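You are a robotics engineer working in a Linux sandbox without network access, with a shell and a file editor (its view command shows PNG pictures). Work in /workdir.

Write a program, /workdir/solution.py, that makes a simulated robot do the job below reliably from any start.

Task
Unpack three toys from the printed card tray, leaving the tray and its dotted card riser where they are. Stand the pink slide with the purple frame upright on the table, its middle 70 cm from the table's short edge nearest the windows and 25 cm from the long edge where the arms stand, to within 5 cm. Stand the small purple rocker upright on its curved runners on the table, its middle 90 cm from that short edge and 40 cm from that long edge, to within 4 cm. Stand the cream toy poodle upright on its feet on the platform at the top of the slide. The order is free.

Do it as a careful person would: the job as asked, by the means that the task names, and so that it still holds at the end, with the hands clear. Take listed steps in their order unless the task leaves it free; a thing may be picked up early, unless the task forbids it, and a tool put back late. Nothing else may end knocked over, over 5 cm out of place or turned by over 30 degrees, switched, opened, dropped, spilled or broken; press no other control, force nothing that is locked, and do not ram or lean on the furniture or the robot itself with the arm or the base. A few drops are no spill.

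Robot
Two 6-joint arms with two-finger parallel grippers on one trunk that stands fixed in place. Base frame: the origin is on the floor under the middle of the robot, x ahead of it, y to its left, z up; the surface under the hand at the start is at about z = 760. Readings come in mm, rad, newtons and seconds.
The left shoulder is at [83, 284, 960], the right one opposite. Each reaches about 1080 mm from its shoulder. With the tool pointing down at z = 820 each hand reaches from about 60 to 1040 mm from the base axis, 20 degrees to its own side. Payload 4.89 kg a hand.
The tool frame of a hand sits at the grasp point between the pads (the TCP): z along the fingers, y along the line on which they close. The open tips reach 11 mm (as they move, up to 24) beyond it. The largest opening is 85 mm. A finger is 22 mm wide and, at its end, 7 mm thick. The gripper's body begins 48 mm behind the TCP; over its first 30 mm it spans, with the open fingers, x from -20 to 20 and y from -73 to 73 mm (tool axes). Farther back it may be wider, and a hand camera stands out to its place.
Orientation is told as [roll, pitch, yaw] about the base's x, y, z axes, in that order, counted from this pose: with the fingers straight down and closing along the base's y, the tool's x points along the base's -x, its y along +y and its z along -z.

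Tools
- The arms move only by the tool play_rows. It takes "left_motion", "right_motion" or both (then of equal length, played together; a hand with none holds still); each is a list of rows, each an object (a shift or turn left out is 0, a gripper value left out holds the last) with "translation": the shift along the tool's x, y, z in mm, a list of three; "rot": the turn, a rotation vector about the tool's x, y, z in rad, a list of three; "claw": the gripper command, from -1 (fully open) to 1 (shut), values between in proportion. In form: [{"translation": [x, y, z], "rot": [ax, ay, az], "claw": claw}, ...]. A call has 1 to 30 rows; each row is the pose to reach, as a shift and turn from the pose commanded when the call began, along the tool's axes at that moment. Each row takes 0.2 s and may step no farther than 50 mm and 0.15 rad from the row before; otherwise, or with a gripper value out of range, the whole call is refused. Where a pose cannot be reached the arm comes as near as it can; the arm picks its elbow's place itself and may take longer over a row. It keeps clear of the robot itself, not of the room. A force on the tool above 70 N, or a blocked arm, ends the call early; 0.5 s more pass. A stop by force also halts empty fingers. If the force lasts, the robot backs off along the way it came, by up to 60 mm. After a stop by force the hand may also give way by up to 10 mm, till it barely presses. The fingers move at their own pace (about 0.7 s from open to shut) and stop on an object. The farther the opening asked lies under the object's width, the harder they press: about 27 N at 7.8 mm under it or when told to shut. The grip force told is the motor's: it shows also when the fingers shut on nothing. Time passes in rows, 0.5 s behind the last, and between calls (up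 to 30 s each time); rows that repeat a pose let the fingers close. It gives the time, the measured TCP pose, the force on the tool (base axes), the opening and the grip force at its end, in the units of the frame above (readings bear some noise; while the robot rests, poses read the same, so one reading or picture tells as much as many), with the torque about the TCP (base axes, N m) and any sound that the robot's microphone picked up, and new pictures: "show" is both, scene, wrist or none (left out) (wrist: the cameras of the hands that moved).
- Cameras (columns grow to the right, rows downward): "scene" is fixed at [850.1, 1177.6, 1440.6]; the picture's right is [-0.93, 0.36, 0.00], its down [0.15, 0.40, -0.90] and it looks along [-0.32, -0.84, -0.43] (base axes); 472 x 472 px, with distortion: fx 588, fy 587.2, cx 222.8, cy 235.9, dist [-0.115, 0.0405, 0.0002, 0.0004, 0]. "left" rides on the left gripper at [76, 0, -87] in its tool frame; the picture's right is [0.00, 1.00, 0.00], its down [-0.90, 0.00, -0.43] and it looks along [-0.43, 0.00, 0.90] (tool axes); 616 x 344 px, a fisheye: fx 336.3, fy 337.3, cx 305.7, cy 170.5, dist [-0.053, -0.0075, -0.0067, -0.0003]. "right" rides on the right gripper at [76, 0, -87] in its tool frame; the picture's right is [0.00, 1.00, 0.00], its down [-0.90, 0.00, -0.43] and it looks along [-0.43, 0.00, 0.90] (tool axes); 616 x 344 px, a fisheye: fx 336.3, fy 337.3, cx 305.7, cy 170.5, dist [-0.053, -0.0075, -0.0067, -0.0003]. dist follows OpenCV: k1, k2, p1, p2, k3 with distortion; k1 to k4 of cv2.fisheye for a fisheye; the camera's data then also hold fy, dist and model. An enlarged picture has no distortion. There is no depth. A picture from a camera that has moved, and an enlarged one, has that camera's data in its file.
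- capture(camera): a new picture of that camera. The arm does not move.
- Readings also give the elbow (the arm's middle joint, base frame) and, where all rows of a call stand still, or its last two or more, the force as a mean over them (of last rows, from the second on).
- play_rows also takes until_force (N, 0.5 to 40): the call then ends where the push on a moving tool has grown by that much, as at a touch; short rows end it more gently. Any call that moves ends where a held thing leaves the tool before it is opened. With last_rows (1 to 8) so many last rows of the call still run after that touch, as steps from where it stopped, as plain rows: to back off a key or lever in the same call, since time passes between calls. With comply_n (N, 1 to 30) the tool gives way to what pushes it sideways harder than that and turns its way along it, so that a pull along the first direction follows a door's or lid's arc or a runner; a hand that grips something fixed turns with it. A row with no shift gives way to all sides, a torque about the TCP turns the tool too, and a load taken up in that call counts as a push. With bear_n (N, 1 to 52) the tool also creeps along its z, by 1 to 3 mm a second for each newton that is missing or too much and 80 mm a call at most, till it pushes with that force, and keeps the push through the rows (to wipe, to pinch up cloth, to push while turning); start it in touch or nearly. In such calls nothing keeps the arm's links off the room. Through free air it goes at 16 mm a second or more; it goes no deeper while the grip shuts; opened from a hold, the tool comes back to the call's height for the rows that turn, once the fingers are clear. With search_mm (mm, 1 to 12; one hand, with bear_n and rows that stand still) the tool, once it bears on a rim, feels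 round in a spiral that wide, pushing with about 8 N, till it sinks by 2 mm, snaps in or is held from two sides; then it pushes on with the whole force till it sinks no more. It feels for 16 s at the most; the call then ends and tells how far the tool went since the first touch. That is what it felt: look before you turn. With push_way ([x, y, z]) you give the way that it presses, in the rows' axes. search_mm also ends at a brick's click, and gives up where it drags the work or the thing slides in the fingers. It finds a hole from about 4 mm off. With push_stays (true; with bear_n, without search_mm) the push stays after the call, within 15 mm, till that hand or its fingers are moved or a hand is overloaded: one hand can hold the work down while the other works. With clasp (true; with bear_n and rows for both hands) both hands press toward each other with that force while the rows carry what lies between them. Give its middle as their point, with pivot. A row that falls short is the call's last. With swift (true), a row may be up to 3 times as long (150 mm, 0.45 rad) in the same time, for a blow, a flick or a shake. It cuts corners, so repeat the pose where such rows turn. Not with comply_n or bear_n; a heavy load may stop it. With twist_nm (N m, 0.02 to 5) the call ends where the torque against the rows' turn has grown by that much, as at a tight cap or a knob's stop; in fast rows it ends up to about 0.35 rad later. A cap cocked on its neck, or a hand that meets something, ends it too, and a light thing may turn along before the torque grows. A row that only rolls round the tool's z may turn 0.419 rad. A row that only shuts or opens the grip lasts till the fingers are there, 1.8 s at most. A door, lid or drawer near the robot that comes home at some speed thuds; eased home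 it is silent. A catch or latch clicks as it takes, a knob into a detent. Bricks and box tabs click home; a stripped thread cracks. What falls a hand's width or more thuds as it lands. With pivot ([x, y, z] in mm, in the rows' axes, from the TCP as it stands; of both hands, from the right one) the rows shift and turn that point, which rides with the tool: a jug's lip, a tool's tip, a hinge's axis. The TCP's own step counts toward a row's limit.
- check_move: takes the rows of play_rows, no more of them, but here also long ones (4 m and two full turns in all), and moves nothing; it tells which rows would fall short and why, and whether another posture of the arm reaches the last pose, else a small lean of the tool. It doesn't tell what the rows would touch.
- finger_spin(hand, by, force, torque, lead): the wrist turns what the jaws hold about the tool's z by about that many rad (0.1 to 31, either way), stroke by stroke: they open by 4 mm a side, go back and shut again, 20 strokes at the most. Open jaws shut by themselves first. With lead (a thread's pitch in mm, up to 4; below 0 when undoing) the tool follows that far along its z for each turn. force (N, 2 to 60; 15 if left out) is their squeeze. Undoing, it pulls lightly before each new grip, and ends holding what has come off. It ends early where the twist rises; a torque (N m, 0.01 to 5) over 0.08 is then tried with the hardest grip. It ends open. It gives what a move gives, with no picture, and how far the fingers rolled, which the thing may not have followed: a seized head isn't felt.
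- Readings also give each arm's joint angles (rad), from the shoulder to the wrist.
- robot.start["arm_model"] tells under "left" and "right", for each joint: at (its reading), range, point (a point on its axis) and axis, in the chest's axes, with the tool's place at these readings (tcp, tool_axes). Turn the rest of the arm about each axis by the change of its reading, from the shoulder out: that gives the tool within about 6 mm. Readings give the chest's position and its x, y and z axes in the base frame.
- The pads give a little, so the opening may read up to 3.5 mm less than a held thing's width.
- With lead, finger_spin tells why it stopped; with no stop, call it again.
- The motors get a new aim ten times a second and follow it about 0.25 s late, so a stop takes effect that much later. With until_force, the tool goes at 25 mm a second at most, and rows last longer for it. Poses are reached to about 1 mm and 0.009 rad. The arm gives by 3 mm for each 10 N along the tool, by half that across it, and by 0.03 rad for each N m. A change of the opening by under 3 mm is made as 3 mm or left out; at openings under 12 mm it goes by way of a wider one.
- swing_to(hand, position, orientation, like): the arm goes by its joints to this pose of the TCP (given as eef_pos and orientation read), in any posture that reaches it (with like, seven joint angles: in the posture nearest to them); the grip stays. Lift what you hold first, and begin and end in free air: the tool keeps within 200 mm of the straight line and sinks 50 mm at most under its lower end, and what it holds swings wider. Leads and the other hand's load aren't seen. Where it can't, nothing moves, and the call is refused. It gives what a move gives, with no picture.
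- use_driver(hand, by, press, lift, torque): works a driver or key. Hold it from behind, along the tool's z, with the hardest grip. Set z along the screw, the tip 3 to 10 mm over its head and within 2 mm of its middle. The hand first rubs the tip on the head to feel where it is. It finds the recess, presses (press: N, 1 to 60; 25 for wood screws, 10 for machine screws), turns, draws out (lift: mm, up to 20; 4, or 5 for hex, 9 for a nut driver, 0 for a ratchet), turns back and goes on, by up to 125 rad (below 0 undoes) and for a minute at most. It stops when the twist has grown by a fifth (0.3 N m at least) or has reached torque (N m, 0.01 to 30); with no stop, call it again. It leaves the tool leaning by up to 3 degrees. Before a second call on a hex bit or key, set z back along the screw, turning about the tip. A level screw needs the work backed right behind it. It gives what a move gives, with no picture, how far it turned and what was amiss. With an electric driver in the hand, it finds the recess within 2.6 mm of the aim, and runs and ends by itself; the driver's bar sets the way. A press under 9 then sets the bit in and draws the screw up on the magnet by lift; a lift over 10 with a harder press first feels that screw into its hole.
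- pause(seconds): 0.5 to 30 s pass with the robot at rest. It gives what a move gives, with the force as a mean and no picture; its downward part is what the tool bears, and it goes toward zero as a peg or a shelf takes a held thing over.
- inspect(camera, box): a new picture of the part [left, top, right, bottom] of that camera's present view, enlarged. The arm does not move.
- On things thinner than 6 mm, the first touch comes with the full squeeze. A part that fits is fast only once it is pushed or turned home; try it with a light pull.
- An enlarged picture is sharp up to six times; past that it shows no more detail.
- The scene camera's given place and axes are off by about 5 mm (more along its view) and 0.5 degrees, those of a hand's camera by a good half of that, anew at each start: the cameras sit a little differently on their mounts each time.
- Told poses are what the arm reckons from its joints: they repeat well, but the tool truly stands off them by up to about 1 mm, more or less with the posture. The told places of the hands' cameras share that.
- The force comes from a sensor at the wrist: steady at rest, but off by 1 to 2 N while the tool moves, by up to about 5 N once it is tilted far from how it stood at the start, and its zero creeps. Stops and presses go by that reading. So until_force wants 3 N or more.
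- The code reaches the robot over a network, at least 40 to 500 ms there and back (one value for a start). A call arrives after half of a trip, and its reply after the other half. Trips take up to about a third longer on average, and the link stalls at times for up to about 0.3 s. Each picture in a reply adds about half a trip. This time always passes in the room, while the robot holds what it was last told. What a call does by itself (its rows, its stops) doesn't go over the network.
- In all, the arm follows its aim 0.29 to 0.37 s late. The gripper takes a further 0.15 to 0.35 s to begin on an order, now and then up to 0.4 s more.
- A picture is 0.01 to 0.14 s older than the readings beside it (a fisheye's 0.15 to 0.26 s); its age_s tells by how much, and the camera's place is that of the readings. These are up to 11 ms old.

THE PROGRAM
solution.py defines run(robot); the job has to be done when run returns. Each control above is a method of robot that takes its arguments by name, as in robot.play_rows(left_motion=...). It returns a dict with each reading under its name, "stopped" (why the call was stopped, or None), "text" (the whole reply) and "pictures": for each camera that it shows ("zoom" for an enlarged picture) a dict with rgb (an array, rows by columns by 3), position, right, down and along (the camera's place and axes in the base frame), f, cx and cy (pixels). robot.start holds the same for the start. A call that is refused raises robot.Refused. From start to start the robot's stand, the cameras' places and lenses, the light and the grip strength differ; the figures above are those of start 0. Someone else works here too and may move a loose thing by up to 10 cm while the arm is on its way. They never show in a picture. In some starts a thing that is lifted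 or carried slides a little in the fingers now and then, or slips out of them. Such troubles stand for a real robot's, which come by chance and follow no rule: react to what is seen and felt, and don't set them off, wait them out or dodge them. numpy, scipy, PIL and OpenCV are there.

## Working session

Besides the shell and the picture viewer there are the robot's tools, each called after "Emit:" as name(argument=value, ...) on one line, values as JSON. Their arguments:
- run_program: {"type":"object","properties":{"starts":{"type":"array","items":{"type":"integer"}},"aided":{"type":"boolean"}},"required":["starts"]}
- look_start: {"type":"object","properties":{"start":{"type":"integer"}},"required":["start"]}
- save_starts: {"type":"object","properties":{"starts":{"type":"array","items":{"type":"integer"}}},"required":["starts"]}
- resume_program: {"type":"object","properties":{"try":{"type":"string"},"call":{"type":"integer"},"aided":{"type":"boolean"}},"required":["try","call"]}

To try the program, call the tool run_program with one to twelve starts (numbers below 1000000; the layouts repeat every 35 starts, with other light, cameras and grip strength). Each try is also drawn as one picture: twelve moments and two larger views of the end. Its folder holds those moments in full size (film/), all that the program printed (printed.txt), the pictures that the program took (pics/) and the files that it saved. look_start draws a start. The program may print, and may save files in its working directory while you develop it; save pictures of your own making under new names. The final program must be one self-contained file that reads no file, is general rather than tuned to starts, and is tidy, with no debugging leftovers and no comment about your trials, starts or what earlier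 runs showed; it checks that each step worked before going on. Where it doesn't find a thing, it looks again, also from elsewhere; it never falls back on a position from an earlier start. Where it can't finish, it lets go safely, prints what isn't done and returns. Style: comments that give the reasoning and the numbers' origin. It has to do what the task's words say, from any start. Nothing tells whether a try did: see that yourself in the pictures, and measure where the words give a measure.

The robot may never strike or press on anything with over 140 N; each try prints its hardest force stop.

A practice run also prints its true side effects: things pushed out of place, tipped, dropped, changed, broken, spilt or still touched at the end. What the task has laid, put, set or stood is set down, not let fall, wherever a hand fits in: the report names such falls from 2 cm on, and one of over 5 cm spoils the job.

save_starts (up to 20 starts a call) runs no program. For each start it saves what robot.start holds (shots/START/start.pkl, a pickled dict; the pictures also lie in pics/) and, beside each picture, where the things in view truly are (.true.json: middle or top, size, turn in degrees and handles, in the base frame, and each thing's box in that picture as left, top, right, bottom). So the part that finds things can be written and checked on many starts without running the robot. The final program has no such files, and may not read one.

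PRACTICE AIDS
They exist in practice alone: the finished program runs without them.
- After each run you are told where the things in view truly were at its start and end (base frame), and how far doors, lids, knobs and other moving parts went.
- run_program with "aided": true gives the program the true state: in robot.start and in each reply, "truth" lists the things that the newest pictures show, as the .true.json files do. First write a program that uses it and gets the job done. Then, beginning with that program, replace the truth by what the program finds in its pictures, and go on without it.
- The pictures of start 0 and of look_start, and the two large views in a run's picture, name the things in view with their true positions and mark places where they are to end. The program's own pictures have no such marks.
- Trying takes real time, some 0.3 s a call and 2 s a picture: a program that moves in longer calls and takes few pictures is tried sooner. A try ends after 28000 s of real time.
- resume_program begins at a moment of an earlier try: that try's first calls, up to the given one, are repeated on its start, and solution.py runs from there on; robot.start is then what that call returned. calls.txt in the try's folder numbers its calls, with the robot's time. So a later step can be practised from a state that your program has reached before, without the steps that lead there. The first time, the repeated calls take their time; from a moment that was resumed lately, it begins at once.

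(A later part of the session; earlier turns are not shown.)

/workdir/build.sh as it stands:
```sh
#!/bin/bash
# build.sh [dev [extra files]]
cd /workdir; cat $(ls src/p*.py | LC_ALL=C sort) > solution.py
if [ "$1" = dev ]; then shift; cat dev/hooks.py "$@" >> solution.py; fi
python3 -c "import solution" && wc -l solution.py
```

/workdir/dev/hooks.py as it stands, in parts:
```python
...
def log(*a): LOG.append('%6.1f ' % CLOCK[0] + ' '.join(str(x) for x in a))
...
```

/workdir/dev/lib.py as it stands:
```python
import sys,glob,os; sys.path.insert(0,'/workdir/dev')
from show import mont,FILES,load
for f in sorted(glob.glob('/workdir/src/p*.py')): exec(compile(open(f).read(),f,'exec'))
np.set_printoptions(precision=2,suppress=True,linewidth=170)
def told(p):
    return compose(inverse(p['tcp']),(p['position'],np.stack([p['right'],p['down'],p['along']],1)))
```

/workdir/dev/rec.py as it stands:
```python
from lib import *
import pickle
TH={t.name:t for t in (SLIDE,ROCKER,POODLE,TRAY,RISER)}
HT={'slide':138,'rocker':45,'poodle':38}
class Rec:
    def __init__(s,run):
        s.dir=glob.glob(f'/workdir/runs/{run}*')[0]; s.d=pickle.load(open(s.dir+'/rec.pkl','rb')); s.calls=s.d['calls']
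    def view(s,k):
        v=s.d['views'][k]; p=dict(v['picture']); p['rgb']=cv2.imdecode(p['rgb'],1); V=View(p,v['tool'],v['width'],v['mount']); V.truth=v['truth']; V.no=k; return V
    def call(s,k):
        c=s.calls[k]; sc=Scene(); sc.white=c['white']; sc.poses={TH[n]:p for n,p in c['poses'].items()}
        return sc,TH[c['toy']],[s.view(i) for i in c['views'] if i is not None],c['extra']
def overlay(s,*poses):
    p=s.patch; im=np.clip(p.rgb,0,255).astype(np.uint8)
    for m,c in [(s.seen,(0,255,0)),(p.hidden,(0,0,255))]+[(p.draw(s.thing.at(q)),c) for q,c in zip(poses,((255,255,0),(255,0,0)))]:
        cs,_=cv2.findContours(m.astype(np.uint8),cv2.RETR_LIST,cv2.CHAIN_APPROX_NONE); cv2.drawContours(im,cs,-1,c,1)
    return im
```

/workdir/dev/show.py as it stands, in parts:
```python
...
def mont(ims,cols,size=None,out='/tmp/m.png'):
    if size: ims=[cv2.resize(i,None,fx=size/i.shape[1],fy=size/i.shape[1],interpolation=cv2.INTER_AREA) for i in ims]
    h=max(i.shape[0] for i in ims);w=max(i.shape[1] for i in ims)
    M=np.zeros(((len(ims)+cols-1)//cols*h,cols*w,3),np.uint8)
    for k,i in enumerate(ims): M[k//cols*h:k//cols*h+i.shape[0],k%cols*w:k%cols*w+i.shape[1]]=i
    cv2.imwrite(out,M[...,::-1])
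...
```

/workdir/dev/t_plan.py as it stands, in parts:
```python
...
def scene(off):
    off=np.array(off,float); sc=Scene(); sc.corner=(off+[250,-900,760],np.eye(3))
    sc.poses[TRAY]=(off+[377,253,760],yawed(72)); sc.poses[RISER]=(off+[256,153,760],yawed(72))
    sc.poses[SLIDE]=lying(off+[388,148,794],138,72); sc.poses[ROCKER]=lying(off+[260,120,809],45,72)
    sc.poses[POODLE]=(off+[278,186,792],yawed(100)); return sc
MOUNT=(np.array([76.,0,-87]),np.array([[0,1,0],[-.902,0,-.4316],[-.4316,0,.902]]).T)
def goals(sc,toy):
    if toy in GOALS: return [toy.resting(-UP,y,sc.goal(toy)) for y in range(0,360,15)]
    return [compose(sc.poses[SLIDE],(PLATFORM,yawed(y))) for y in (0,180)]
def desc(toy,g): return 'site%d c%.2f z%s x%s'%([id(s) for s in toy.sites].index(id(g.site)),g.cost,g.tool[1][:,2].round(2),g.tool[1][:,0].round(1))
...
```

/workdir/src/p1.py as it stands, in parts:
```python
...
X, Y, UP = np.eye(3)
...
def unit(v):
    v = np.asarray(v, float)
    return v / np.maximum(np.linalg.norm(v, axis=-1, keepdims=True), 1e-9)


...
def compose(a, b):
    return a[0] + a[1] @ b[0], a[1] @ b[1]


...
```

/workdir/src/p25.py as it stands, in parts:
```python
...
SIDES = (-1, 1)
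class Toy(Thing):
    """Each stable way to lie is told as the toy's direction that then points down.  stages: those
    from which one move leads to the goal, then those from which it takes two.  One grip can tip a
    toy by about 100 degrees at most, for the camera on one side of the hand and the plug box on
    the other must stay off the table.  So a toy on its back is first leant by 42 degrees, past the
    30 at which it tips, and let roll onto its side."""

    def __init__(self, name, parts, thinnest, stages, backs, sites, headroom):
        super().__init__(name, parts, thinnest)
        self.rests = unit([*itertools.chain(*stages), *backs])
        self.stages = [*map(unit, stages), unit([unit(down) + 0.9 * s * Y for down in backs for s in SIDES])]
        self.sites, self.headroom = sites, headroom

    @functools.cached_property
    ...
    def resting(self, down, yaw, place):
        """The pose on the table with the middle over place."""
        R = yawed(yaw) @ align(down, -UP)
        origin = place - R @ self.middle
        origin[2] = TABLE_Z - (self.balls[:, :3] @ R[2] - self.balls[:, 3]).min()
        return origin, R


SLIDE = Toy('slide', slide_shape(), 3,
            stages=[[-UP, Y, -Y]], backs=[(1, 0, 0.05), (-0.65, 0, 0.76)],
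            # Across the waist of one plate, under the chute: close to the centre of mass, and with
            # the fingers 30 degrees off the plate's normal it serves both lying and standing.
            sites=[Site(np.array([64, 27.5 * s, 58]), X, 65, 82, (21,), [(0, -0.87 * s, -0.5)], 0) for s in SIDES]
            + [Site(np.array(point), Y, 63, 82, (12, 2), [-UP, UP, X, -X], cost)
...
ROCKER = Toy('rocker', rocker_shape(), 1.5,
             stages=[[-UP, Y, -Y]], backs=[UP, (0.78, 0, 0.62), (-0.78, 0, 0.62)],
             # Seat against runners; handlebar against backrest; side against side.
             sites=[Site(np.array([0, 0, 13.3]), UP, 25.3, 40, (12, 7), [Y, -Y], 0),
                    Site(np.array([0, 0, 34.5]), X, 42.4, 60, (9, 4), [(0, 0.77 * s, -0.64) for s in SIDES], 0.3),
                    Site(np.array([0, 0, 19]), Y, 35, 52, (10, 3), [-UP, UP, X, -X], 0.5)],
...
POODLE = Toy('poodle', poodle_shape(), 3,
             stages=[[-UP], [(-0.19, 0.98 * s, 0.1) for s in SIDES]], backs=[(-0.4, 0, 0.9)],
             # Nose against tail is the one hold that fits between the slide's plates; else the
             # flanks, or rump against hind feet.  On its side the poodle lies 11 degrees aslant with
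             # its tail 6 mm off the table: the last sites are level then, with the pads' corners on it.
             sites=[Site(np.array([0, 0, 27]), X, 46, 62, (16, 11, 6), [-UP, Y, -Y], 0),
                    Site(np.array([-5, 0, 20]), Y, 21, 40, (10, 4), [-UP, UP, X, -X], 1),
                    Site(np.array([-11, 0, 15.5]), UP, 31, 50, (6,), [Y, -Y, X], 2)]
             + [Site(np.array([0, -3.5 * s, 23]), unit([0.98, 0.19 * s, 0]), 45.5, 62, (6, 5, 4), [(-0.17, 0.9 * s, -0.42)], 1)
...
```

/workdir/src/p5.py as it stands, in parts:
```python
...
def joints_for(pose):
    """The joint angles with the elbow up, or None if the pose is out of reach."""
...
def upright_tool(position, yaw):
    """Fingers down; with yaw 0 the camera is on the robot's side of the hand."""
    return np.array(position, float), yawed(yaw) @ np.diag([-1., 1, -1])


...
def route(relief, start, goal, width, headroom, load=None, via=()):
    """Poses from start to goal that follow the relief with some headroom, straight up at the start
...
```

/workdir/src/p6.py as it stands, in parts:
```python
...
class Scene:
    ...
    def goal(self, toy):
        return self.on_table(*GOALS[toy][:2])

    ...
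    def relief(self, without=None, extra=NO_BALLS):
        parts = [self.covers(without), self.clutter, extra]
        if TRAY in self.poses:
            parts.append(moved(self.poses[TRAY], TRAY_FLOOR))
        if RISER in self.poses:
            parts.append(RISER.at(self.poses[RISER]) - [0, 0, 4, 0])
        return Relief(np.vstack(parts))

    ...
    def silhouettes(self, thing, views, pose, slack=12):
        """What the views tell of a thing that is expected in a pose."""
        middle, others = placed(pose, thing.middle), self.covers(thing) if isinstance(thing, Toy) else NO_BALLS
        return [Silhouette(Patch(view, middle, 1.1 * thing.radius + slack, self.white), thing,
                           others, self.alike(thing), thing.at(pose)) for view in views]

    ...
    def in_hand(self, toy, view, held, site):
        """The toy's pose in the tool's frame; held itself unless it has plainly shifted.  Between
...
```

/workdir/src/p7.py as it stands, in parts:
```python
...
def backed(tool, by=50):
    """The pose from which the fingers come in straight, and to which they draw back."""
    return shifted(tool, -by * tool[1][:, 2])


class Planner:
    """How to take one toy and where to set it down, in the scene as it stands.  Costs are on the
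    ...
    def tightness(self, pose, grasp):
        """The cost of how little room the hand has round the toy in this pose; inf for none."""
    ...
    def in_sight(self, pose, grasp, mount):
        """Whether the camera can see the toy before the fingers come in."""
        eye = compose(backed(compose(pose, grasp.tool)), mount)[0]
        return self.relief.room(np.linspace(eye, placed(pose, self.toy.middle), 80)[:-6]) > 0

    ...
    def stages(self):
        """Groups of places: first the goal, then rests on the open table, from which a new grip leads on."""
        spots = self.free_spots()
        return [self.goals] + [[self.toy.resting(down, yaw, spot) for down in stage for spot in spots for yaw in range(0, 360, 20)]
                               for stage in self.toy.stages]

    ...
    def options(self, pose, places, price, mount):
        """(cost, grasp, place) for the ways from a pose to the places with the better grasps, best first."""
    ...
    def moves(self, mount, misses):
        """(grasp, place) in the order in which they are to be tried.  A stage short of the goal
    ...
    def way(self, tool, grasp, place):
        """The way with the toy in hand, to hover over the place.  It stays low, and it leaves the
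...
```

```bash
cd /workdir; cat > dev/sub.py <<'EOF'
def sub(p,a,b):
    p=p if p.startswith('/') else '/workdir/src/'+p; s=open(p).read(); assert s.count(a)==1,(p,a,s.count(a)); open(p,'w').write(s.replace(a,b))
def between(p,a,b,new):
    p=p if p.startswith('/') else '/workdir/src/'+p; s=open(p).read(); i=s.index(a); j=s.index(b,i) if b else len(s); open(p,'w').write(s[:i]+new+s[j:])
EOF
cd dev; python3 - <<'EOF'
from sub import *
sub('p25.py','''So a toy on its back is first leant by 42 degrees, past the
    30 at which it tips, and let roll onto its side."""''','''So a toy on its back is first leant past the angle at which
    it tips (lean, in degrees), and let roll onto its side."""''')
sub('p25.py',"stages, backs, sites, headroom):","stages, backs, lean, sites, headroom):")
sub('p25.py',"unit([unit(down) + 0.9 * s * Y for down in backs for s in SIDES])]","[unit(unit(down) + np.tan(np.radians(lean)) * s * Y)\n                                            for down in backs for s in SIDES]]")
sub('p25.py',"(-0.65, 0, 0.76)],","(-0.65, 0, 0.76)], lean=42,")
sub('p25.py',"(-0.78, 0, 0.62)],","(-0.78, 0, 0.62)], lean=42,")
sub('p25.py',"backs=[(-0.4, 0, 0.9)],","backs=[(-0.4, 0, 0.9)], lean=20,")
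EOF
cat > /tmp/d.py <<'EOF'
import sys; sys.path.insert(0,'/workdir/dev')
from t_plan import *
sc=scene([0,0,0]); sc.poses[SLIDE]=SLIDE.resting(-UP,45,sc.goal(SLIDE)); sc.poses[ROCKER]=ROCKER.resting(-UP,60,sc.goal(ROCKER))
toy=POODLE
for k,y in ((2,120),(3,0)):
    sc.poses[toy]=pose=toy.resting(toy.rests[k],y,np.array([480,-30,760.])); pl=Planner(sc,toy,goals(sc,toy))
    print([(desc(toy,g),round(pl.tightness(pose,g),1),pl.in_sight(pose,g,MOUNT)) for g in toy.grasps if pl.tightness(pose,g)<9][:8])
    print([len(pl.options(pose,p,lambda g:g.cost,MOUNT)) for p in pl.stages()])
    for g,place in pl.moves(MOUNT,collections.Counter()):
        tool=compose(pose,g.tool); print(desc(toy,g),len(pl.way(tool,g,place)),len(route(sc.relief(),upright_tool(tool[0]+[0,-50,250],0),backed(tool),g.site.opening,40)),joints_for(tool))
EOF
python3 /tmp/d.py | cut -c1-700 | head -30
```

```text
[]
[0, 0, 0, 0]
[('site1 c1.00 z[-0.  0.  1.] x[ 1. -0.  0.]', np.float64(0.7), np.True_), ('site1 c1.00 z[-0.  0.  1.] x[-1.  0. -0.]', np.float64(0.7), np.True_), ('site1 c1.25 z[-0.17  0.    0.98] x[ 1.  -0.   0.2]', np.float64(0.5), np.True_), ('site1 c1.25 z[-0.17  0.    0.98] x[-1.   0.  -0.2]', np.float64(0.5), np.True_), ('site1 c1.40 z[-0.  0.  1.] x[ 1. -0.  0.]', 0, np.True_), ('site1 c1.40 z[-0.  0.  1.] x[-1.  0. -0.]', 0, np.True_), ('site1 c1.50 z[-0.34  0.    0.94] x[ 0.9 -0.   0.3]', np.float64(0.3), np.True_), ('site1 c1.50 z[-0.34  0.    0.94] x[-0.9  0.  -0.3]', np.float64(0.3), np.True_)]
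[0, 0, 0, 239]
site1 c1.90 z[-0.34  0.    0.94] x[ 0.9 -0.   0.3] 14 5 [0.49 0.51 1.88 2.33 1.54 0.49]
site1 c1.90 z[-0.34  0.    0.94] x[ 0.9 -0.   0.3] 15 5 [0.49 0.51 1.88 2.33 1.54 0.49]
site1 c1.90 z[-0.34  0.    0.94] x[-0.9  0.  -0.3] 15 54 [ 0.49  0.51  1.88  2.33  1.54 -2.65]
site1 c1.90 z[-0.34  0.    0.94] x[ 0.9 -0.   0.3] 15 5 [0.49 0.51 1.88 2.33 1.54 0.49]
site1 c1.90 z[-0.34  0.    0.94] x[-0.9  0.  -0.3] 15 54 [ 0.49  0.51  1.88  2.33  1.54 -2.65]
site1 c1.90 z[-0.34  0.    0.94] x[ 0.9 -0.   0.3] 8 5 [0.49 0.51 1.88 2.33 1.54 0.49]
site1 c1.90 z[-0.34  0.    0.94] x[-0.9  0.  -0.3] 8 54 [ 0.49  0.51  1.88  2.33  1.54 -2.65]
site1 c1.90 z[-0.34  0.    0.94] x[ 0.9 -0.   0.3] 16 5 [0.49 0.51 1.88 2.33 1.54 0.49]
site1 c1.90 z[-0.34  0.    0.94] x[-0.9  0.  -0.3] 16 54 [ 0.49  0.51  1.88  2.33  1.54 -2.65]
site1 c1.90 z[-0.34  0.    0.94] x[ 0.9 -0.   0.3] 17 5 [0.49 0.51 1.88 2.33 1.54 0.49]
site1 c1.90 z[-0.34  0.    0.94] x[-0.9  0.  -0.3] 17 54 [ 0.49  0.51  1.88  2.33  1.54 -2.65]
site1 c1.90 z[-0.34  0.    0.94] x[ 0.9 -0.   0.3] 15 5 [0.49 0.51 1.88 2.33 1.54 0.49]
```

```bash
cd /workdir/dev; python3 - <<'EOF'
from sub import *
sub('p25.py',"UP, 31, 50, (6,), [Y, -Y, X], 2)]","UP, 31, 50, (6, 4, 2), [Y, -Y, X], 2)]")
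EOF
python3 /tmp/d.py | cut -c1-300 | head -3; cd ..; ./build.sh dev
cat > dev/lg.sh <<'EOF'
#!/bin/bash
# lg.sh runprefix : condensed logs
for d in /workdir/runs/$1*; do echo "== $(basename $d)"; grep -v -E "no go|check:|  grip [1-9]|corner|^ *[0-9.]+ tray True" $d/log.txt | sed -E 's/stop: stopped in row [0-9]+ \(right hand\): the force on the tool changed?/touch/; s/  +/ /g' | cut -c1-${2:-130}; done
EOF
chmod +x dev/lg.sh
```

```text
[('site2 c2.65 z[-0.17  0.98  0.  ] x[ 1.   0.2 -0. ]', np.float64(0.6), np.True_), ('site2 c2.80 z[0. 1. 0.] x[ 1. -0.  0.]', np.float64(0.6), np.True_), ('site2 c3.05 z[-0.17  0.98  0.  ] x[ 1.   0.2 -0. ]', np.float64(0.4), np.True_), ('site2 c3.30 z[-0.34  0.94  0.  ] x[-0.9 -0.3  0. ]', np.floa
[0, 0, 173, 0]
site2 c3.05 z[-0.17  0.98  0.  ] x[ 1.   0.2 -0. ] 14 11 [0.48 0.49 2.01 2.59 1.53 1.33]
1526 solution.py
```

Emit:
run_program(starts=[1,4,5], aided=true)

```text
start 1: the program ran to its end; ended at 521 s after 260 calls; force stops 0; side effects: none; picture: runs/012_start1/film.png
truly, at the start (base frame, mm): toy rocker middle [260.0, 70.0, 809.0], turned 72.0 degrees; marble table centre top [680.0, 60.0, 760.0], turned 90.0 degrees; toy slide middle [388.0, 98.0, 794.0], turned 72.0 degrees; marble table window end top [600.0, -480.0, 760.0], turned 90.0 degrees; toy poodle middle [278.0, 136.0, 811.0], turned -80.0 degrees; slide platform top [390.0, 161.0, 794.0], turned 72.0 degrees; tray front tab middle [573.0, 402.0, 774.0], turned to 38.0 degrees (shut 0.0, open 85.0); cut plastic tie middle [511.0, 321.0, 765.0], turned 90.0 degrees; tray side flap middle [450.0, 450.0, 792.0], turned to 41.0 degrees (shut 0.0, open 85.0); cut plastic tie middle [443.0, 390.0, 765.0], turned 90.0 degrees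; cut plastic tie middle [429.0, 324.0, 765.0], turned 90.0 degrees; cut plastic tie middle [423.0, 359.0, 765.0], turned 90.0 degrees; big doll head middle [746.0, 322.0, 775.0], turned to -0.0 degrees (shut 0.0, open 50.0); cut plastic tie middle [418.0, 297.0, 765.0], turned 90.0 degrees; tray front flap middle [513.0, 169.0, 771.0], turned to 14.0 degrees (shut 0.0, open 85.0); cut plastic tie middle [349.0, 370.0, 765.0], turned 90.0 degrees
truly, at the end (base frame, mm): toy rocker middle [647.0, -42.0, 783.0], turned 61.0 degrees; marble table centre top [680.0, 60.0, 760.0], turned 90.0 degrees; toy slide middle [500.0, -253.0, 829.0], turned 45.0 degrees; marble table window end top [600.0, -480.0, 760.0], turned 90.0 degrees; toy poodle middle [543.0, -210.0, 865.0], turned -136.0 degrees; slide platform top [543.0, -210.0, 847.0], turned 45.0 degrees; blue dress doll head middle [623.0, -450.0, 774.0], turned to 0.9 degrees (shut 0.0, open 50.0); blue dress doll left arm middle [659.0, -434.0, 769.0], turned to -18.9 degrees (shut 0.0, open 170.0); blue dress doll left hair lock middle [643.0, -436.0, 762.0], turned to 0.0 degrees (shut 0.0, open 80.0); blue dress doll left hair lock end middle [663.0, -430.0, 763.0], turned to -0.0 degrees (shut 0.0, open 130.0); blue dress doll left leg middle [697.0, -442.0, 784.0], turned to 37.0 degrees (shut 0.0, open 90.0); blue dress doll middle [660.0, -450.0, 773.0], turned 90.0 degrees; blue dress doll right leg middle [696.0, -458.0, 785.0], turned to 39.0 degrees (shut 0.0, open 90.0); blue dress doll right arm middle [659.0, -466.0, 769.0], turned to -18.7 degrees (shut 0.0, open 170.0); blue dress doll right hair lock middle [643.0, -470.0, 762.0], turned to -0.0 degrees (shut 0.0, open 80.0); blue dress doll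 right hair lock end middle [665.0, -484.0, 763.0], turned to 0.0 degrees (shut 0.0, open 130.0)
truly, parts that move: tray front tab turns from 0 (shut) to 85 (open) degrees: 38 at the start, 38 to 38 on the way, 38 at the end; tray side flap turns from 0 (shut) to 85 (open) degrees: 41 at the start, 41 to 41.1 on the way, 41.1 at the end; big doll head turns from 0 (shut) to 50 (open) degrees: -0 at the start, -0 to -0 on the way, -0 at the end; tray front flap turns from 0 (shut) to 85 (open) degrees: 14 at the start, 14 to 14 on the way, 14 at the end; blue dress doll left arm turns from 0 (shut) to 170 (open) degrees: -18.9 at the start, -18.9 to -18.9 on the way, -18.9 at the end; blue dress doll left leg turns from 0 (shut) to 90 (open) degrees: 37 at the start, 37 to 37 on the way, 37 at the end; blue dress doll left hair lock end turns from 0 (shut) to 130 (open) degrees: -0 at the start, -0 to -0 on the way, -0 at the end; blue dress doll left hair lock turns from 0 (shut) to 80 (open) degrees: 0 at the start, 0 to 0 on the way, 0 at the end
All three toys stand where they should.

start 4: the program ran to its end; ended at 521 s after 295 calls; force stops 0; side effects: tray lip was changed; picture: runs/012_start4/film.png
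truly, at the start (base frame, mm): toy rocker middle [310.0, 120.0, 809.0], turned 72.0 degrees; marble table centre top [730.0, 110.0, 760.0], turned 90.0 degrees; toy slide middle [438.0, 148.0, 794.0], turned 72.0 degrees; marble table window end top [650.0, -430.0, 760.0], turned 90.0 degrees; toy poodle middle [328.0, 186.0, 811.0], turned -80.0 degrees; slide platform top [440.0, 211.0, 794.0], turned 72.0 degrees; tray side flap middle [500.0, 500.0, 792.0], turned to 41.0 degrees (shut 0.0, open 85.0); tray front tab middle [623.0, 452.0, 774.0], turned to 38.0 degrees (shut 0.0, open 85.0); cut plastic tie middle [493.0, 440.0, 765.0], turned 90.0 degrees; cut plastic tie middle [473.0, 409.0, 765.0], turned 90.0 degrees; cut plastic tie middle [479.0, 374.0, 765.0], turned 90.0 degrees; cut plastic tie middle [468.0, 347.0, 765.0], turned 90.0 degrees; tray corner tab middle [364.0, 524.0, 817.0], turned to 30.0 degrees (shut 0.0, open 85.0); cut plastic tie middle [399.0, 420.0, 765.0], turned 90.0 degrees; tray front flap middle [563.0, 219.0, 771.0], turned to 14.0 degrees (shut 0.0, open 85.0); printed card tray middle [427.0, 253.0, 808.0], turned 72.0 degrees
truly, at the end (base frame, mm): toy rocker middle [701.0, -5.0, 783.0], turned 30.0 degrees; marble table centre top [730.0, 110.0, 760.0], turned 90.0 degrees; toy slide middle [547.0, -206.0, 829.0], turned 30.0 degrees; marble table window end top [650.0, -430.0, 760.0], turned 90.0 degrees; toy poodle middle [600.0, -174.0, 865.0], turned -141.0 degrees; slide platform top [599.0, -176.0, 847.0], turned 30.0 degrees; blue dress doll head middle [673.0, -400.0, 774.0], turned to 0.9 degrees (shut 0.0, open 50.0); blue dress doll left arm middle [709.0, -384.0, 769.0], turned to -18.9 degrees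 (shut 0.0, open 170.0); blue dress doll left hair lock middle [693.0, -386.0, 762.0], turned to 0.0 degrees (shut 0.0, open 80.0); blue dress doll left leg middle [747.0, -392.0, 784.0], turned to 37.0 degrees (shut 0.0, open 90.0); blue dress doll left hair lock end middle [713.0, -380.0, 763.0], turned to -0.0 degrees (shut 0.0, open 130.0); blue dress doll middle [710.0, -400.0, 773.0], turned 90.0 degrees; blue dress doll right leg middle [746.0, -408.0, 785.0], turned to 39.0 degrees (shut 0.0, open 90.0); blue dress doll right arm middle [709.0, -416.0, 769.0], turned to -18.7 degrees (shut 0.0, open 170.0); blue dress doll right hair lock middle [693.0, -420.0, 762.0], turned to -0.0 degrees (shut 0.0, open 80.0); blue dress doll right hair lock end middle [715.0, -434.0, 763.0], turned to 0.0 degrees (shut 0.0, open 130.0)
truly, parts that move: tray side flap turns from 0 (shut) to 85 (open) degrees: 41 at the start, 41 to 41.1 on the way, 41.1 at the end; tray front tab turns from 0 (shut) to 85 (open) degrees: 38 at the start, 38 to 38 on the way, 38 at the end; tray corner tab turns from 0 (shut) to 85 (open) degrees: 30 at the start, 30 to 30 on the way, 30 at the end; tray front flap turns from 0 (shut) to 85 (open) degrees: 14 at the start, 14 to 34.1 on the way, 34.1 at the end; blue dress doll head turns from 0 (shut) to 50 (open) degrees: 0.9 at the start, 0.9 to 0.9 on the way, 0.9 at the end; blue dress doll left arm turns from 0 (shut) to 170 (open) degrees: -18.9 at the start, -18.9 to -18.9 on the way, -18.9 at the end; blue dress doll left leg turns from 0 (shut) to 90 (open) degrees: 37 at the start, 37 to 37 on the way, 37 at the end; blue dress doll left hair lock turns from 0 (shut) to 80 (open) degrees: 0 at the start, 0 to 0 on the way, 0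 at the end
All three toys stand where they should.

start 5: the program ran to its end; ended at 512 s after 259 calls; force stops 0; side effects: none; picture: runs/012_start5/film.png
truly, at the start (base frame, mm): toy rocker middle [260.0, 120.0, 809.0], turned 72.0 degrees; marble table centre top [680.0, 110.0, 760.0], turned 90.0 degrees; toy slide middle [388.0, 148.0, 794.0], turned 72.0 degrees; marble table window end top [600.0, -430.0, 760.0], turned 90.0 degrees; toy poodle middle [278.0, 186.0, 811.0], turned -80.0 degrees; slide platform top [390.0, 211.0, 794.0], turned 72.0 degrees; tray side flap middle [450.0, 500.0, 792.0], turned to 41.0 degrees (shut 0.0, open 85.0); cut plastic tie middle [511.0, 371.0, 765.0], turned 90.0 degrees; tray front tab middle [573.0, 452.0, 774.0], turned to 38.0 degrees (shut 0.0, open 85.0); cut plastic tie middle [429.0, 374.0, 765.0], turned 90.0 degrees; cut plastic tie middle [423.0, 409.0, 765.0], turned 90.0 degrees; cut plastic tie middle [443.0, 440.0, 765.0], turned 90.0 degrees; cut plastic tie middle [418.0, 347.0, 765.0], turned 90.0 degrees; tray corner tab middle [314.0, 524.0, 817.0], turned to 30.0 degrees (shut 0.0, open 85.0); tray front flap middle [513.0, 219.0, 771.0], turned to 14.0 degrees (shut 0.0, open 85.0); cut plastic tie middle [349.0, 420.0, 765.0], turned 90.0 degrees
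truly, at the end (base frame, mm): toy rocker middle [645.0, -3.0, 783.0], turned 61.0 degrees; marble table centre top [680.0, 110.0, 760.0], turned 90.0 degrees; toy slide middle [496.0, -203.0, 829.0], turned 45.0 degrees; marble table window end top [600.0, -430.0, 760.0], turned 90.0 degrees; toy poodle middle [541.0, -159.0, 865.0], turned -136.0 degrees; slide platform top [539.0, -160.0, 847.0], turned 45.0 degrees; blue dress doll head middle [623.0, -400.0, 774.0], turned to 0.9 degrees (shut 0.0, open 50.0); blue dress doll left arm middle [659.0, -384.0, 769.0], turned to -18.9 degrees (shut 0.0, open 170.0); blue dress doll left hair lock middle [643.0, -386.0, 762.0], turned to 0.0 degrees (shut 0.0, open 80.0); blue dress doll left hair lock end middle [663.0, -380.0, 763.0], turned to -0.0 degrees (shut 0.0, open 130.0); blue dress doll left leg middle [697.0, -392.0, 784.0], turned to 37.0 degrees (shut 0.0, open 90.0); blue dress doll middle [660.0, -400.0, 773.0], turned 90.0 degrees; blue dress doll right leg middle [696.0, -408.0, 785.0], turned to 39.0 degrees (shut 0.0, open 90.0); blue dress doll right arm middle [659.0, -416.0, 769.0], turned to -18.7 degrees (shut 0.0, open 170.0); blue dress doll right hair lock middle [643.0, -420.0, 762.0], turned to -0.0 degrees (shut 0.0, open 80.0); blue dress doll right hair lock end middle [665.0, -434.0, 763.0], turned to 0.0 degrees (shut 0.0, open 130.0)
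truly, parts that move: tray side flap turns from 0 (shut) to 85 (open) degrees: 41 at the start, 41 to 41.1 on the way, 41.1 at the end; tray front tab turns from 0 (shut) to 85 (open) degrees: 38 at the start, 38 to 38 on the way, 38 at the end; tray corner tab turns from 0 (shut) to 85 (open) degrees: 30 at the start, 30 to 30 on the way, 30 at the end; tray front flap turns from 0 (shut) to 85 (open) degrees: 14 at the start, 14 to 14 on the way, 14 at the end; blue dress doll left arm turns from 0 (shut) to 170 (open) degrees: -18.9 at the start, -18.9 to -18.9 on the way, -18.9 at the end; blue dress doll head turns from 0 (shut) to 50 (open) degrees: 0.9 at the start, 0.9 to 0.9 on the way, 0.9 at the end; blue dress doll left hair lock turns from 0 (shut) to 80 (open) degrees: 0 at the start, 0 to 0 on the way, 0 at the end; blue dress doll left hair lock end turns from 0 (shut) to 130 (open) degrees: -0 at the start, -0 to -0 on the way, -0 at the end
All three toys stand where they should.
```

```bash
cd /workdir; dev/lg.sh 012_start4; dev/lg.sh 012_start5 | grep -v identify; grep -c . runs/012_start1/log.txt; grep -E "CHANGED|NONE|False|heard" runs/012_start1/log.txt | cut -c1-140
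```

```text
== 012_start4
 48.0 identify @0 slide 4 c0.14 [438 148 794] y72 t89 | err [0 0 0] y+0 t89/90
 48.0 identify @1 rocker 4 c0.16 [310 119 810] y70 t90 | err [ 0 -1 1] y-2 t90/89
 48.0 identify @2 poodle 4 c0.07 [328 187 811] y100 t0 | err [0 1 0] y+0 t0/0
 84.0 identify @3 slide 3 c0.13 [438 149 794] y72 t89 | err [0 1 0] y+0 t89/90
 93.8 confirm @4 slide c0.16 [441 148 794] y75 t89 | err [3 0 0] y+3 t89/90
 99.0 grip 0 -> 64.8 22.9 z 819.4
 99.0 PICK slide site 0 z [ 0. 9. -5.] x [-0. 5. 9.] c0.0 True
 100.5 in_hand @5 same w 64.8 [438 149 833] y72 t90 | err [ 0 1 -1] y+0 t90/90
 104.2 in_hand @6 CHANGED w 64.8 [638 80 841] y72 t113 | err [-3 0 4] y+0 t113/118
 104.2 replan [ 498 -255 792] y0 t89 
 108.0 in_hand @7 same w 63.2 [605 -41 846] y50 t105 | err [-5 3 3] y+0 t105/107
 111.7 in_hand @8 same w 63.2 [ 524 -191 835] y16 t93 | err [-2 5 4] y+1 t93/95
 114.2 in_hand @9 same w 63.2 [ 499 -255 832] y0 t90 | err [0 6 4] y+1 t90/92
 121.8 #72 touch F [1.2, 0.2, 0.7] at [562.5, -266.4, 829.9]
 121.8 SET slide True [ 499 -256 795] y0 t90 
 140.2 identify @10 slide 3 c0.17 [ 501 -259 792] y-2 t89 | err [1 1 1] y-1 t89/90
 146.4 confirm @11 slide c0.47 [ 499 -256 792] y-3 t89 | err [-1 4 1] y-2 t89/90
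 151.7 grip 0 -> 65.2 22.7 z 817.7
 151.7 PICK slide site 0 z [ 0. 9. -5.] x [ 0. -5. -9.] c0.0 True
 153.2 in_hand @12 same w 65.2 [ 501 -258 836] y-2 t90 | err [2 1 0] y-1 t90/90
 155.7 in_hand @13 same w 65.2 [ 509 -245 884] y10 t71 | err [1 1 0] y-1 t71/71
 158.2 in_hand @14 same w 65.2 [ 524 -235 905] y26 t46 | err [2 1 1] y+0 t46/46
 160.8 in_hand @15 same w 65.2 [ 539 -223 898] y33 t20 | err [1 1 1] y-1 t20/20
 163.1 in_hand @16 same w 65.2 [ 548 -206 873] y30 t0 | err [1 0 2] y+0 t0/1
 171.5 #106 touch F [-1.8, 0.6, 0.2] at [616.3, -196.2, 817.6]
 171.5 SET slide True [ 548 -206 830] y30 t0 
 201.3 identify @17 slide 3 c0.24 [ 547 -204 829] y28 t0 | err [0 2 0] y-2 t0/0
 227.4 identify @18 rocker 3 c0.11 [310 120 810] y72 t89 | err [0 0 1] y+0 t89/89
 234.6 confirm @19 rocker c0.12 [310 121 810] y73 t89 | err [0 1 1] y+1 t89/89
 239.5 grip 0 -> 25.6 23.2 z 821.4
 239.5 PICK rocker site 0 z [ 0. 10. 0.] x [-10. 0. 0.] c0.0 True
 240.9 in_hand @20 same w 25.6 [311 120 835] y72 t89 | err [1 0 1] y+0 t89/91
 243.9 in_hand @21 same w 25.6 [419 147 810] y72 t90 | err [ 1 -1 0] y+0 t90/91
 247.2 in_hand @22 same w 25.6 [564 99 817] y73 t89 | err [1 1 0] y+0 t89/91
 249.7 in_hand @23 same w 25.6 [650 43 797] y80 t90 | err [0 0 0] y+0 t90/91
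 253.9 #151 touch F [0.7, 0.1, 1.8] at [658.9, 41.8, 790.3]
 253.9 SET rocker True [650 43 778] y80 t90 
 287.1 identify @24 rocker 3 c0.12 [650 42 778] y79 t89 | err [ 0 -1 1] y+0 t89/89
 298.4 confirm @25 rocker c0.09 [648 44 778] y83 t89 | err [-2 1 1] y+4 t89/89
 303.9 grip 0 -> 42.4 23.0 z 791.9
 303.9 PICK rocker site 1 z [ 0. 8. -6.] x [-0. 6. 8.] c0.7 True
 305.0 in_hand @26 same w 42.4 [650 42 796] y79 t90 | err [ 0 -1 0] y+1 t90/89
 307.5 in_hand @27 same w 42.4 [664 26 801] y74 t67 | err [ 0 -1 0] y+1 t67/66
 310.0 in_hand @28 same w 42.4 [676 12 803] y62 t43 | err [ 0 -1 0] y+1 t43/42
 312.5 in_hand @29 same w 42.4 [687 1 802] y46 t19 | err [-1 -1 0] y+0 t19/19
 314.9 in_hand @30 same w 42.4 [700 -7 799] y30 t0 | err [-1 -1 0] y+0 t0/1
 318.6 #186 touch F [-2.2, 0.4, 1.3] at [706.5, -19.2, 807.3]
 318.6 SET rocker True [700 -7 783] y30 t0 
 343.2 identify @31 rocker 3 c0.11 [701 -5 782] y31 t0 | err [ 0 0 -1] y+1 t0/3
 368.9 identify @32 poodle 3 c0.08 [328 187 811] y99 t0 | err [0 1 0] y-1 t0/0
 378.3 confirm @33 poodle c0.08 [328 187 811] y99 t0 | err [0 1 0] y-1 t0/0
 383.7 grip 0 -> 46.0 22.5 z 826.0
 383.7 PICK poodle site 0 z [ 0. -0. -10.] x [ 0. 10. -0.] c0.0 True
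 384.8 in_hand @34 same w 46.0 [329 187 826] y99 t0 | err [0 0 1] y-1 t0/1
 388.5 in_hand @35 same w 46.0 [518 123 815] y99 t0 | err [1 0 1] y-1 t0/0
 392.1 in_hand @36 same w 46.0 [582 5 837] y74 t0 | err [ 0 -1 1] y-1 t0/0
 395.6 in_hand @37 same w 45.6 [ 593 -102 931] y47 t0 | err [ 1 -1 0] y-4 t0/2
 398.0 in_hand @38 same w 45.2 [ 601 -175 922] y28 t0 | err [ 0 -1 0] y-11 t0/3
 398.0 confirm @39 slide c0.20 [ 547 -203 829] y28 t0 | err [0 3 0] y-2 t0/0
 408.2 #235 touch F [0.6, -0.4, 0.8] at [600.8, -175.1, 880.8]
 408.2 SET poodle True [ 601 -175 866] y28 t0 
 430.5 identify @40 poodle 3 c0.38 [ 601 -176 866] y42 t0 | err [ 1 -2 1] y+3 t0/0
 462.1 identify @41 slide 3 c0.27 [ 546 -204 829] y28 t0 | err [-1 2 0] y-2 t0/0
 487.6 identify @42 rocker 3 c0.12 [701 -6 782] y31 t0 | err [ 0 -1 -1] y+1 t0/3
 518.9 identify @43 poodle 3 c0.39 [ 600 -176 866] y40 t0 | err [ 0 -2 1] y+1 t0/0
 520.9 end cpu 35
== 012_start5
 106.5 confirm @4 slide c0.19 [390 148 794] y74 t89 | err [2 0 0] y+2 t89/90
 112.7 grip 0 -> 65.2 33.0 z 819.7
 112.7 PICK slide site 0 z [ 0. 9. -5.] x [-0. 5. 9.] c0.0 True
 114.5 in_hand @5 same w 65.2 [389 148 834] y73 t89 | err [0 0 0] y+0 t89/90
 118.7 in_hand @6 same w 65.2 [574 86 853] y73 t90 | err [0 0 0] y+0 t90/90
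 122.2 in_hand @7 same w 65.2 [596 19 864] y72 t75 | err [1 1 0] y+0 t75/76
 125.3 in_hand @8 same w 65.2 [566 -54 889] y71 t51 | err [1 0 0] y+0 t51/52
 128.4 in_hand @9 same w 65.2 [ 538 -124 892] y66 t27 | err [2 1 0] y+0 t27/28
 131.5 in_hand @10 same w 65.2 [ 505 -189 877] y50 t5 | err [ 2 -1 0] y-1 t5/6
 133.7 in_hand @11 same w 65.2 [ 497 -203 870] y45 t0 | err [1 0 0] y+0 t0/0
 142.6 #74 touch F [-0.6, 2.0, 3.3] at [560.6, -176.6, 817.4]
 142.6 SET slide True [ 497 -204 829] y45 t0 
 208.4 confirm @14 rocker c0.11 [261 120 810] y73 t90 | err [1 0 1] y+1 t90/89
 213.9 grip 0 -> 25.6 32.6 z 821.9
 213.9 PICK rocker site 0 z [ 0. 10. 0.] x [-10. 0. 0.] c0.0 True
 215.5 in_hand @15 same w 25.6 [261 120 833] y72 t90 | err [1 0 0] y+0 t90/91
 219.6 in_hand @16 same w 25.6 [403 135 809] y72 t89 | err [1 1 0] y-1 t89/91
 223.4 in_hand @17 same w 25.6 [548 79 809] y69 t90 | err [1 0 0] y+0 t90/92
 227.0 in_hand @18 same w 25.6 [647 -2 797] y40 t90 | err [ 2 0 -1] y+0 t90/92
 231.9 #118 touch F [0.2, 0.5, 0.4] at [653.0, -8.9, 789.4]
 231.9 SET rocker True [647 -2 777] y40 t90 
 276.3 confirm @20 rocker c0.13 [644 1 778] y45 t89 | err [-2 3 1] y+6 t89/89
 282.3 grip 0 -> 42.8 32.5 z 792.0
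 282.3 PICK rocker site 1 z [ 0. 8. -6.] x [-0. 6. 8.] c0.7 True
 283.6 in_hand @21 same w 42.8 [647 -3 798] y40 t90 | err [ 0 -1 0] y+1 t90/89
 286.7 in_hand @22 same w 42.8 [647 -7 805] y49 t66 | err [ 1 -1 1] y+1 t66/66
 289.7 in_hand @23 same w 42.8 [645 -8 805] y60 t39 | err [ 1 -1 1] y+0 t39/40
 292.8 in_hand @24 same w 42.5 [645 -6 801] y63 t12 | err [ 2 -1 -2] y+0 t12/16
 295.2 in_hand @25 same w 42.5 [647 -3 799] y60 t0 | err [ 1 -1 -2] y+0 t0/6
 299.9 #152 touch F [-0.7, 1.3, 3.1] at [659.2, -9.7, 805.1]
 299.9 SET rocker True [647 -3 781] y60 t0 
 355.7 confirm @28 poodle c0.12 [278 187 811] y100 t0 | err [0 0 0] y+0 t0/0
 361.7 grip 0 -> 46.1 32.5 z 826.2
 361.7 PICK poodle site 0 z [ 0. -0. -10.] x [ 0. 10. -0.] c0.0 True
 363.0 in_hand @29 same w 46.1 [279 186 826] y100 t0 | err [ 1 -1 1] y+0 t0/0
 367.2 in_hand @30 same w 45.7 [468 122 814] y100 t0 | err [ 0 -1 -1] y+2 t0/4
 371.4 in_hand @31 same w 45.7 [530 -11 843] y76 t0 | err [ 0 -1 -1] y+1 t0/4
 375.6 in_hand @32 same w 45.7 [ 541 -155 929] y47 t0 | err [ 0 -1 -1] y+1 t0/4
 377.6 in_hand @33 same w 45.7 [ 540 -160 920] y46 t0 | err [0 0 0] y+2 t0/4
 377.6 confirm @34 slide c0.12 [ 496 -203 829] y44 t0 | err [0 0 0] y-1 t0/0
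 388.6 #200 touch F [-0.1, 0.3, 0.7] at [540.5, -160.1, 880.2]
 388.6 SET poodle True [ 540 -160 866] y46 t0 
 512.2 end cpu 32
65
 127.2   in_hand @9 CHANGED w 63.7 [ 538 -177  880] y65 t24 | err [ 2 -3 -8] y+1 t24/27
```

```bash
cd /workdir/dev; cat > ov.py <<'EOF'
from rec import *
import sys
ims=[]
for a in sys.argv[1:]:
    run,ks=a.split(':'); R=Rec(run)
    for k in map(int,ks.split(',')):
        sc,toy,V,ex=R.call(k); kind=R.calls[k]['kind']
        if kind=='in_hand':
            pose=compose(V[0].tool,ex[0]); h=sc.in_hand(toy,V[0],ex[0],toy.sites[ex[1]])
            ims.append(overlay(sc.silhouettes(toy,V,pose,.3*toy.radius+12)[0],pose,compose(V[0].tool,h))); continue
        pose=sc.poses.get(toy) or (ex[0]-toy.middle,np.eye(3))
        ims+=[overlay(s,pose) for s in sc.silhouettes(toy,V,pose,20)]
mont(ims,4,300)
EOF
python3 ov.py 012_start4:43,11,41,6 012_start1:9,8,10
```

```text
(no output)
```

View /tmp/m.png

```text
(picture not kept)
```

```bash
cd /workdir; dev/lg.sh 012_start1 | sed -n '6,22p'; dev/lg.sh 012_start1 | grep -E "identify.*poodle"; dev/lg.sh 012_start5 | grep -E "identify"; grep -h corner runs/012*/log.txt; grep -h "tray" runs/012*/log.txt | cut -c1-150
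```

```text
 105.6 confirm @4 slide c0.16 [390 97 794] y74 t89 | err [ 2 -1 0] y+2 t89/90
 111.7 grip 0 -> 64.7 23.9 z 819.1
 111.7 PICK slide site 0 z [ 0. 9. -5.] x [-0. 5. 9.] c0.0 True
 113.5 in_hand @5 same w 64.7 [388 98 834] y73 t89 | err [0 0 0] y+1 t89/90
 117.7 in_hand @6 same w 63.7 [573 34 852] y72 t90 | err [-4 1 0] y+0 t90/90
 121.1 in_hand @7 same w 63.7 [594 -32 865] y71 t75 | err [-3 1 1] y+1 t75/75
 124.2 in_hand @8 same w 63.7 [ 564 -104 892] y71 t51 | err [-3 1 3] y+1 t51/51
 127.2 in_hand @9 CHANGED w 63.7 [ 538 -177 880] y65 t24 | err [ 2 -3 -8] y+1 t24/27
 127.2 replan [ 497 -245 829] y45 t0 
 130.7 in_hand @10 same w 63.7 [ 512 -221 882] y54 t8 | err [ 0 -1 -8] y+1 t8/11
 133.2 in_hand @11 same w 63.7 [ 498 -245 872] y45 t0 | err [ 0 0 -8] y+0 t0/2
 143.2 #75 touch F [0.8, 1.7, 1.0] at [562.9, -218.2, 823.3]
 143.2 SET slide True [ 499 -245 822] y45 t0 
 168.6 identify @12 slide 3 c0.11 [ 498 -252 829] y44 t0 | err [-2 1 0] y-1 t0/0
 198.1 identify @13 rocker 3 c0.09 [259 69 810] y72 t89 | err [-1 -1 1] y+0 t89/89
 206.8 confirm @14 rocker c0.10 [260 69 810] y74 t89 | err [ 0 -1 1] y+2 t89/89
 212.2 grip 0 -> 25.2 23.6 z 822.0
 57.6 identify @2 poodle 4 c0.07 [278 136 811] y100 t0 | err [0 0 0] y+0 t0/0
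 353.5 identify @27 poodle 3 c0.10 [278 136 811] y100 t0 | err [ 0 -1 0] y+0 t0/0
 423.5 identify @35 poodle 3 c0.30 [ 543 -211 866] y46 t0 | err [ 0 -1 1] y+2 t0/0
 518.3 identify @38 poodle 3 c0.31 [ 543 -211 866] y46 t0 | err [ 0 -1 1] y+2 t0/0
 57.9 identify @0 slide 4 c0.14 [389 149 794] y73 t90 | err [1 1 0] y+1 t90/90
 57.9 identify @1 rocker 4 c0.13 [261 119 810] y71 t89 | err [ 1 -1 1] y-1 t89/89
 57.9 identify @2 poodle 4 c0.07 [279 187 811] y100 t0 | err [1 1 0] y+0 t0/0
 97.4 identify @3 slide 3 c0.14 [389 148 794] y73 t89 | err [1 0 0] y+1 t89/90
 170.5 identify @12 slide 3 c0.15 [ 498 -204 829] y46 t0 | err [ 2 -1 0] y+1 t0/0
 200.2 identify @13 rocker 3 c0.11 [261 120 810] y72 t90 | err [1 0 1] y+0 t90/89
 265.3 identify @19 rocker 3 c0.09 [647 -3 778] y40 t89 | err [ 1 -1 1] y+1 t89/89
 327.0 identify @26 rocker 3 c0.12 [645 -3 782] y61 t0 | err [ 0 0 -1] y+0 t0/4
 348.8 identify @27 poodle 3 c0.10 [279 187 811] y100 t0 | err [1 0 0] y+0 t0/0
 414.4 identify @35 poodle 3 c0.22 [ 542 -160 866] y45 t0 | err [ 1 -1 1] y+1 t0/0
 445.8 identify @36 slide 3 c0.16 [ 497 -204 829] y46 t0 | err [ 1 -1 0] y+1 t0/0
 474.9 identify @37 rocker 3 c0.11 [646 -3 782] y61 t0 | err [ 1 0 -1] y+0 t0/4
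 509.6 identify @38 poodle 3 c0.24 [ 542 -159 866] y45 t0 | err [1 0 1] y+1 t0/0
  30.9 corner (array([ 249., -947.,  760.]), np.float64(0.0))
  57.6 corner (array([ 247., -945.,  760.]), np.float64(0.0))
  25.1 corner (array([ 294. , -899.6,  760. ]), np.float64(-0.5))
  48.0 corner (array([ 291.9, -903.6,  760. ]), np.float64(-0.5))
  30.6 corner (array([ 245.9, -905.2,  760. ]), np.float64(-0.5))
  57.9 corner (array([ 247., -903.,  760.]), np.float64(0.0))
  30.9 tray True [(array([378.9, 199.7]), 71, [377.0, 203.0, 808.0]), (array([256.6, 101.4]), 71, [256.0, 103.0, 777.0])]
  57.6 tray True [(array([377.8, 199.8]), 71, [377.0, 203.0, 808.0]), (array([255.4, 101.5]), 71, [256.0, 103.0, 777.0])]
  25.1 tray True [(array([428.4, 253.5]), 71, [427.0, 253.0, 808.0]), (array([306.4, 154.7]), 71, [306.0, 153.0, 777.0])]
  48.0 tray True [(array([427.6, 250.2]), 71, [427.0, 253.0, 808.0]), (array([305.3, 151.8]), 71, [306.0, 153.0, 777.0])]
  30.6 tray True [(array([379.9, 245.7]), 71, [377.0, 253.0, 808.0]), (array([257.9, 146.9]), 71, [256.0, 153.0, 777.0])]
  57.9 tray True [(array([378.4, 249.1]), 71, [377.0, 253.0, 808.0]), (array([256.1, 150.6]), 71, [256.0, 153.0, 777.0])]
```

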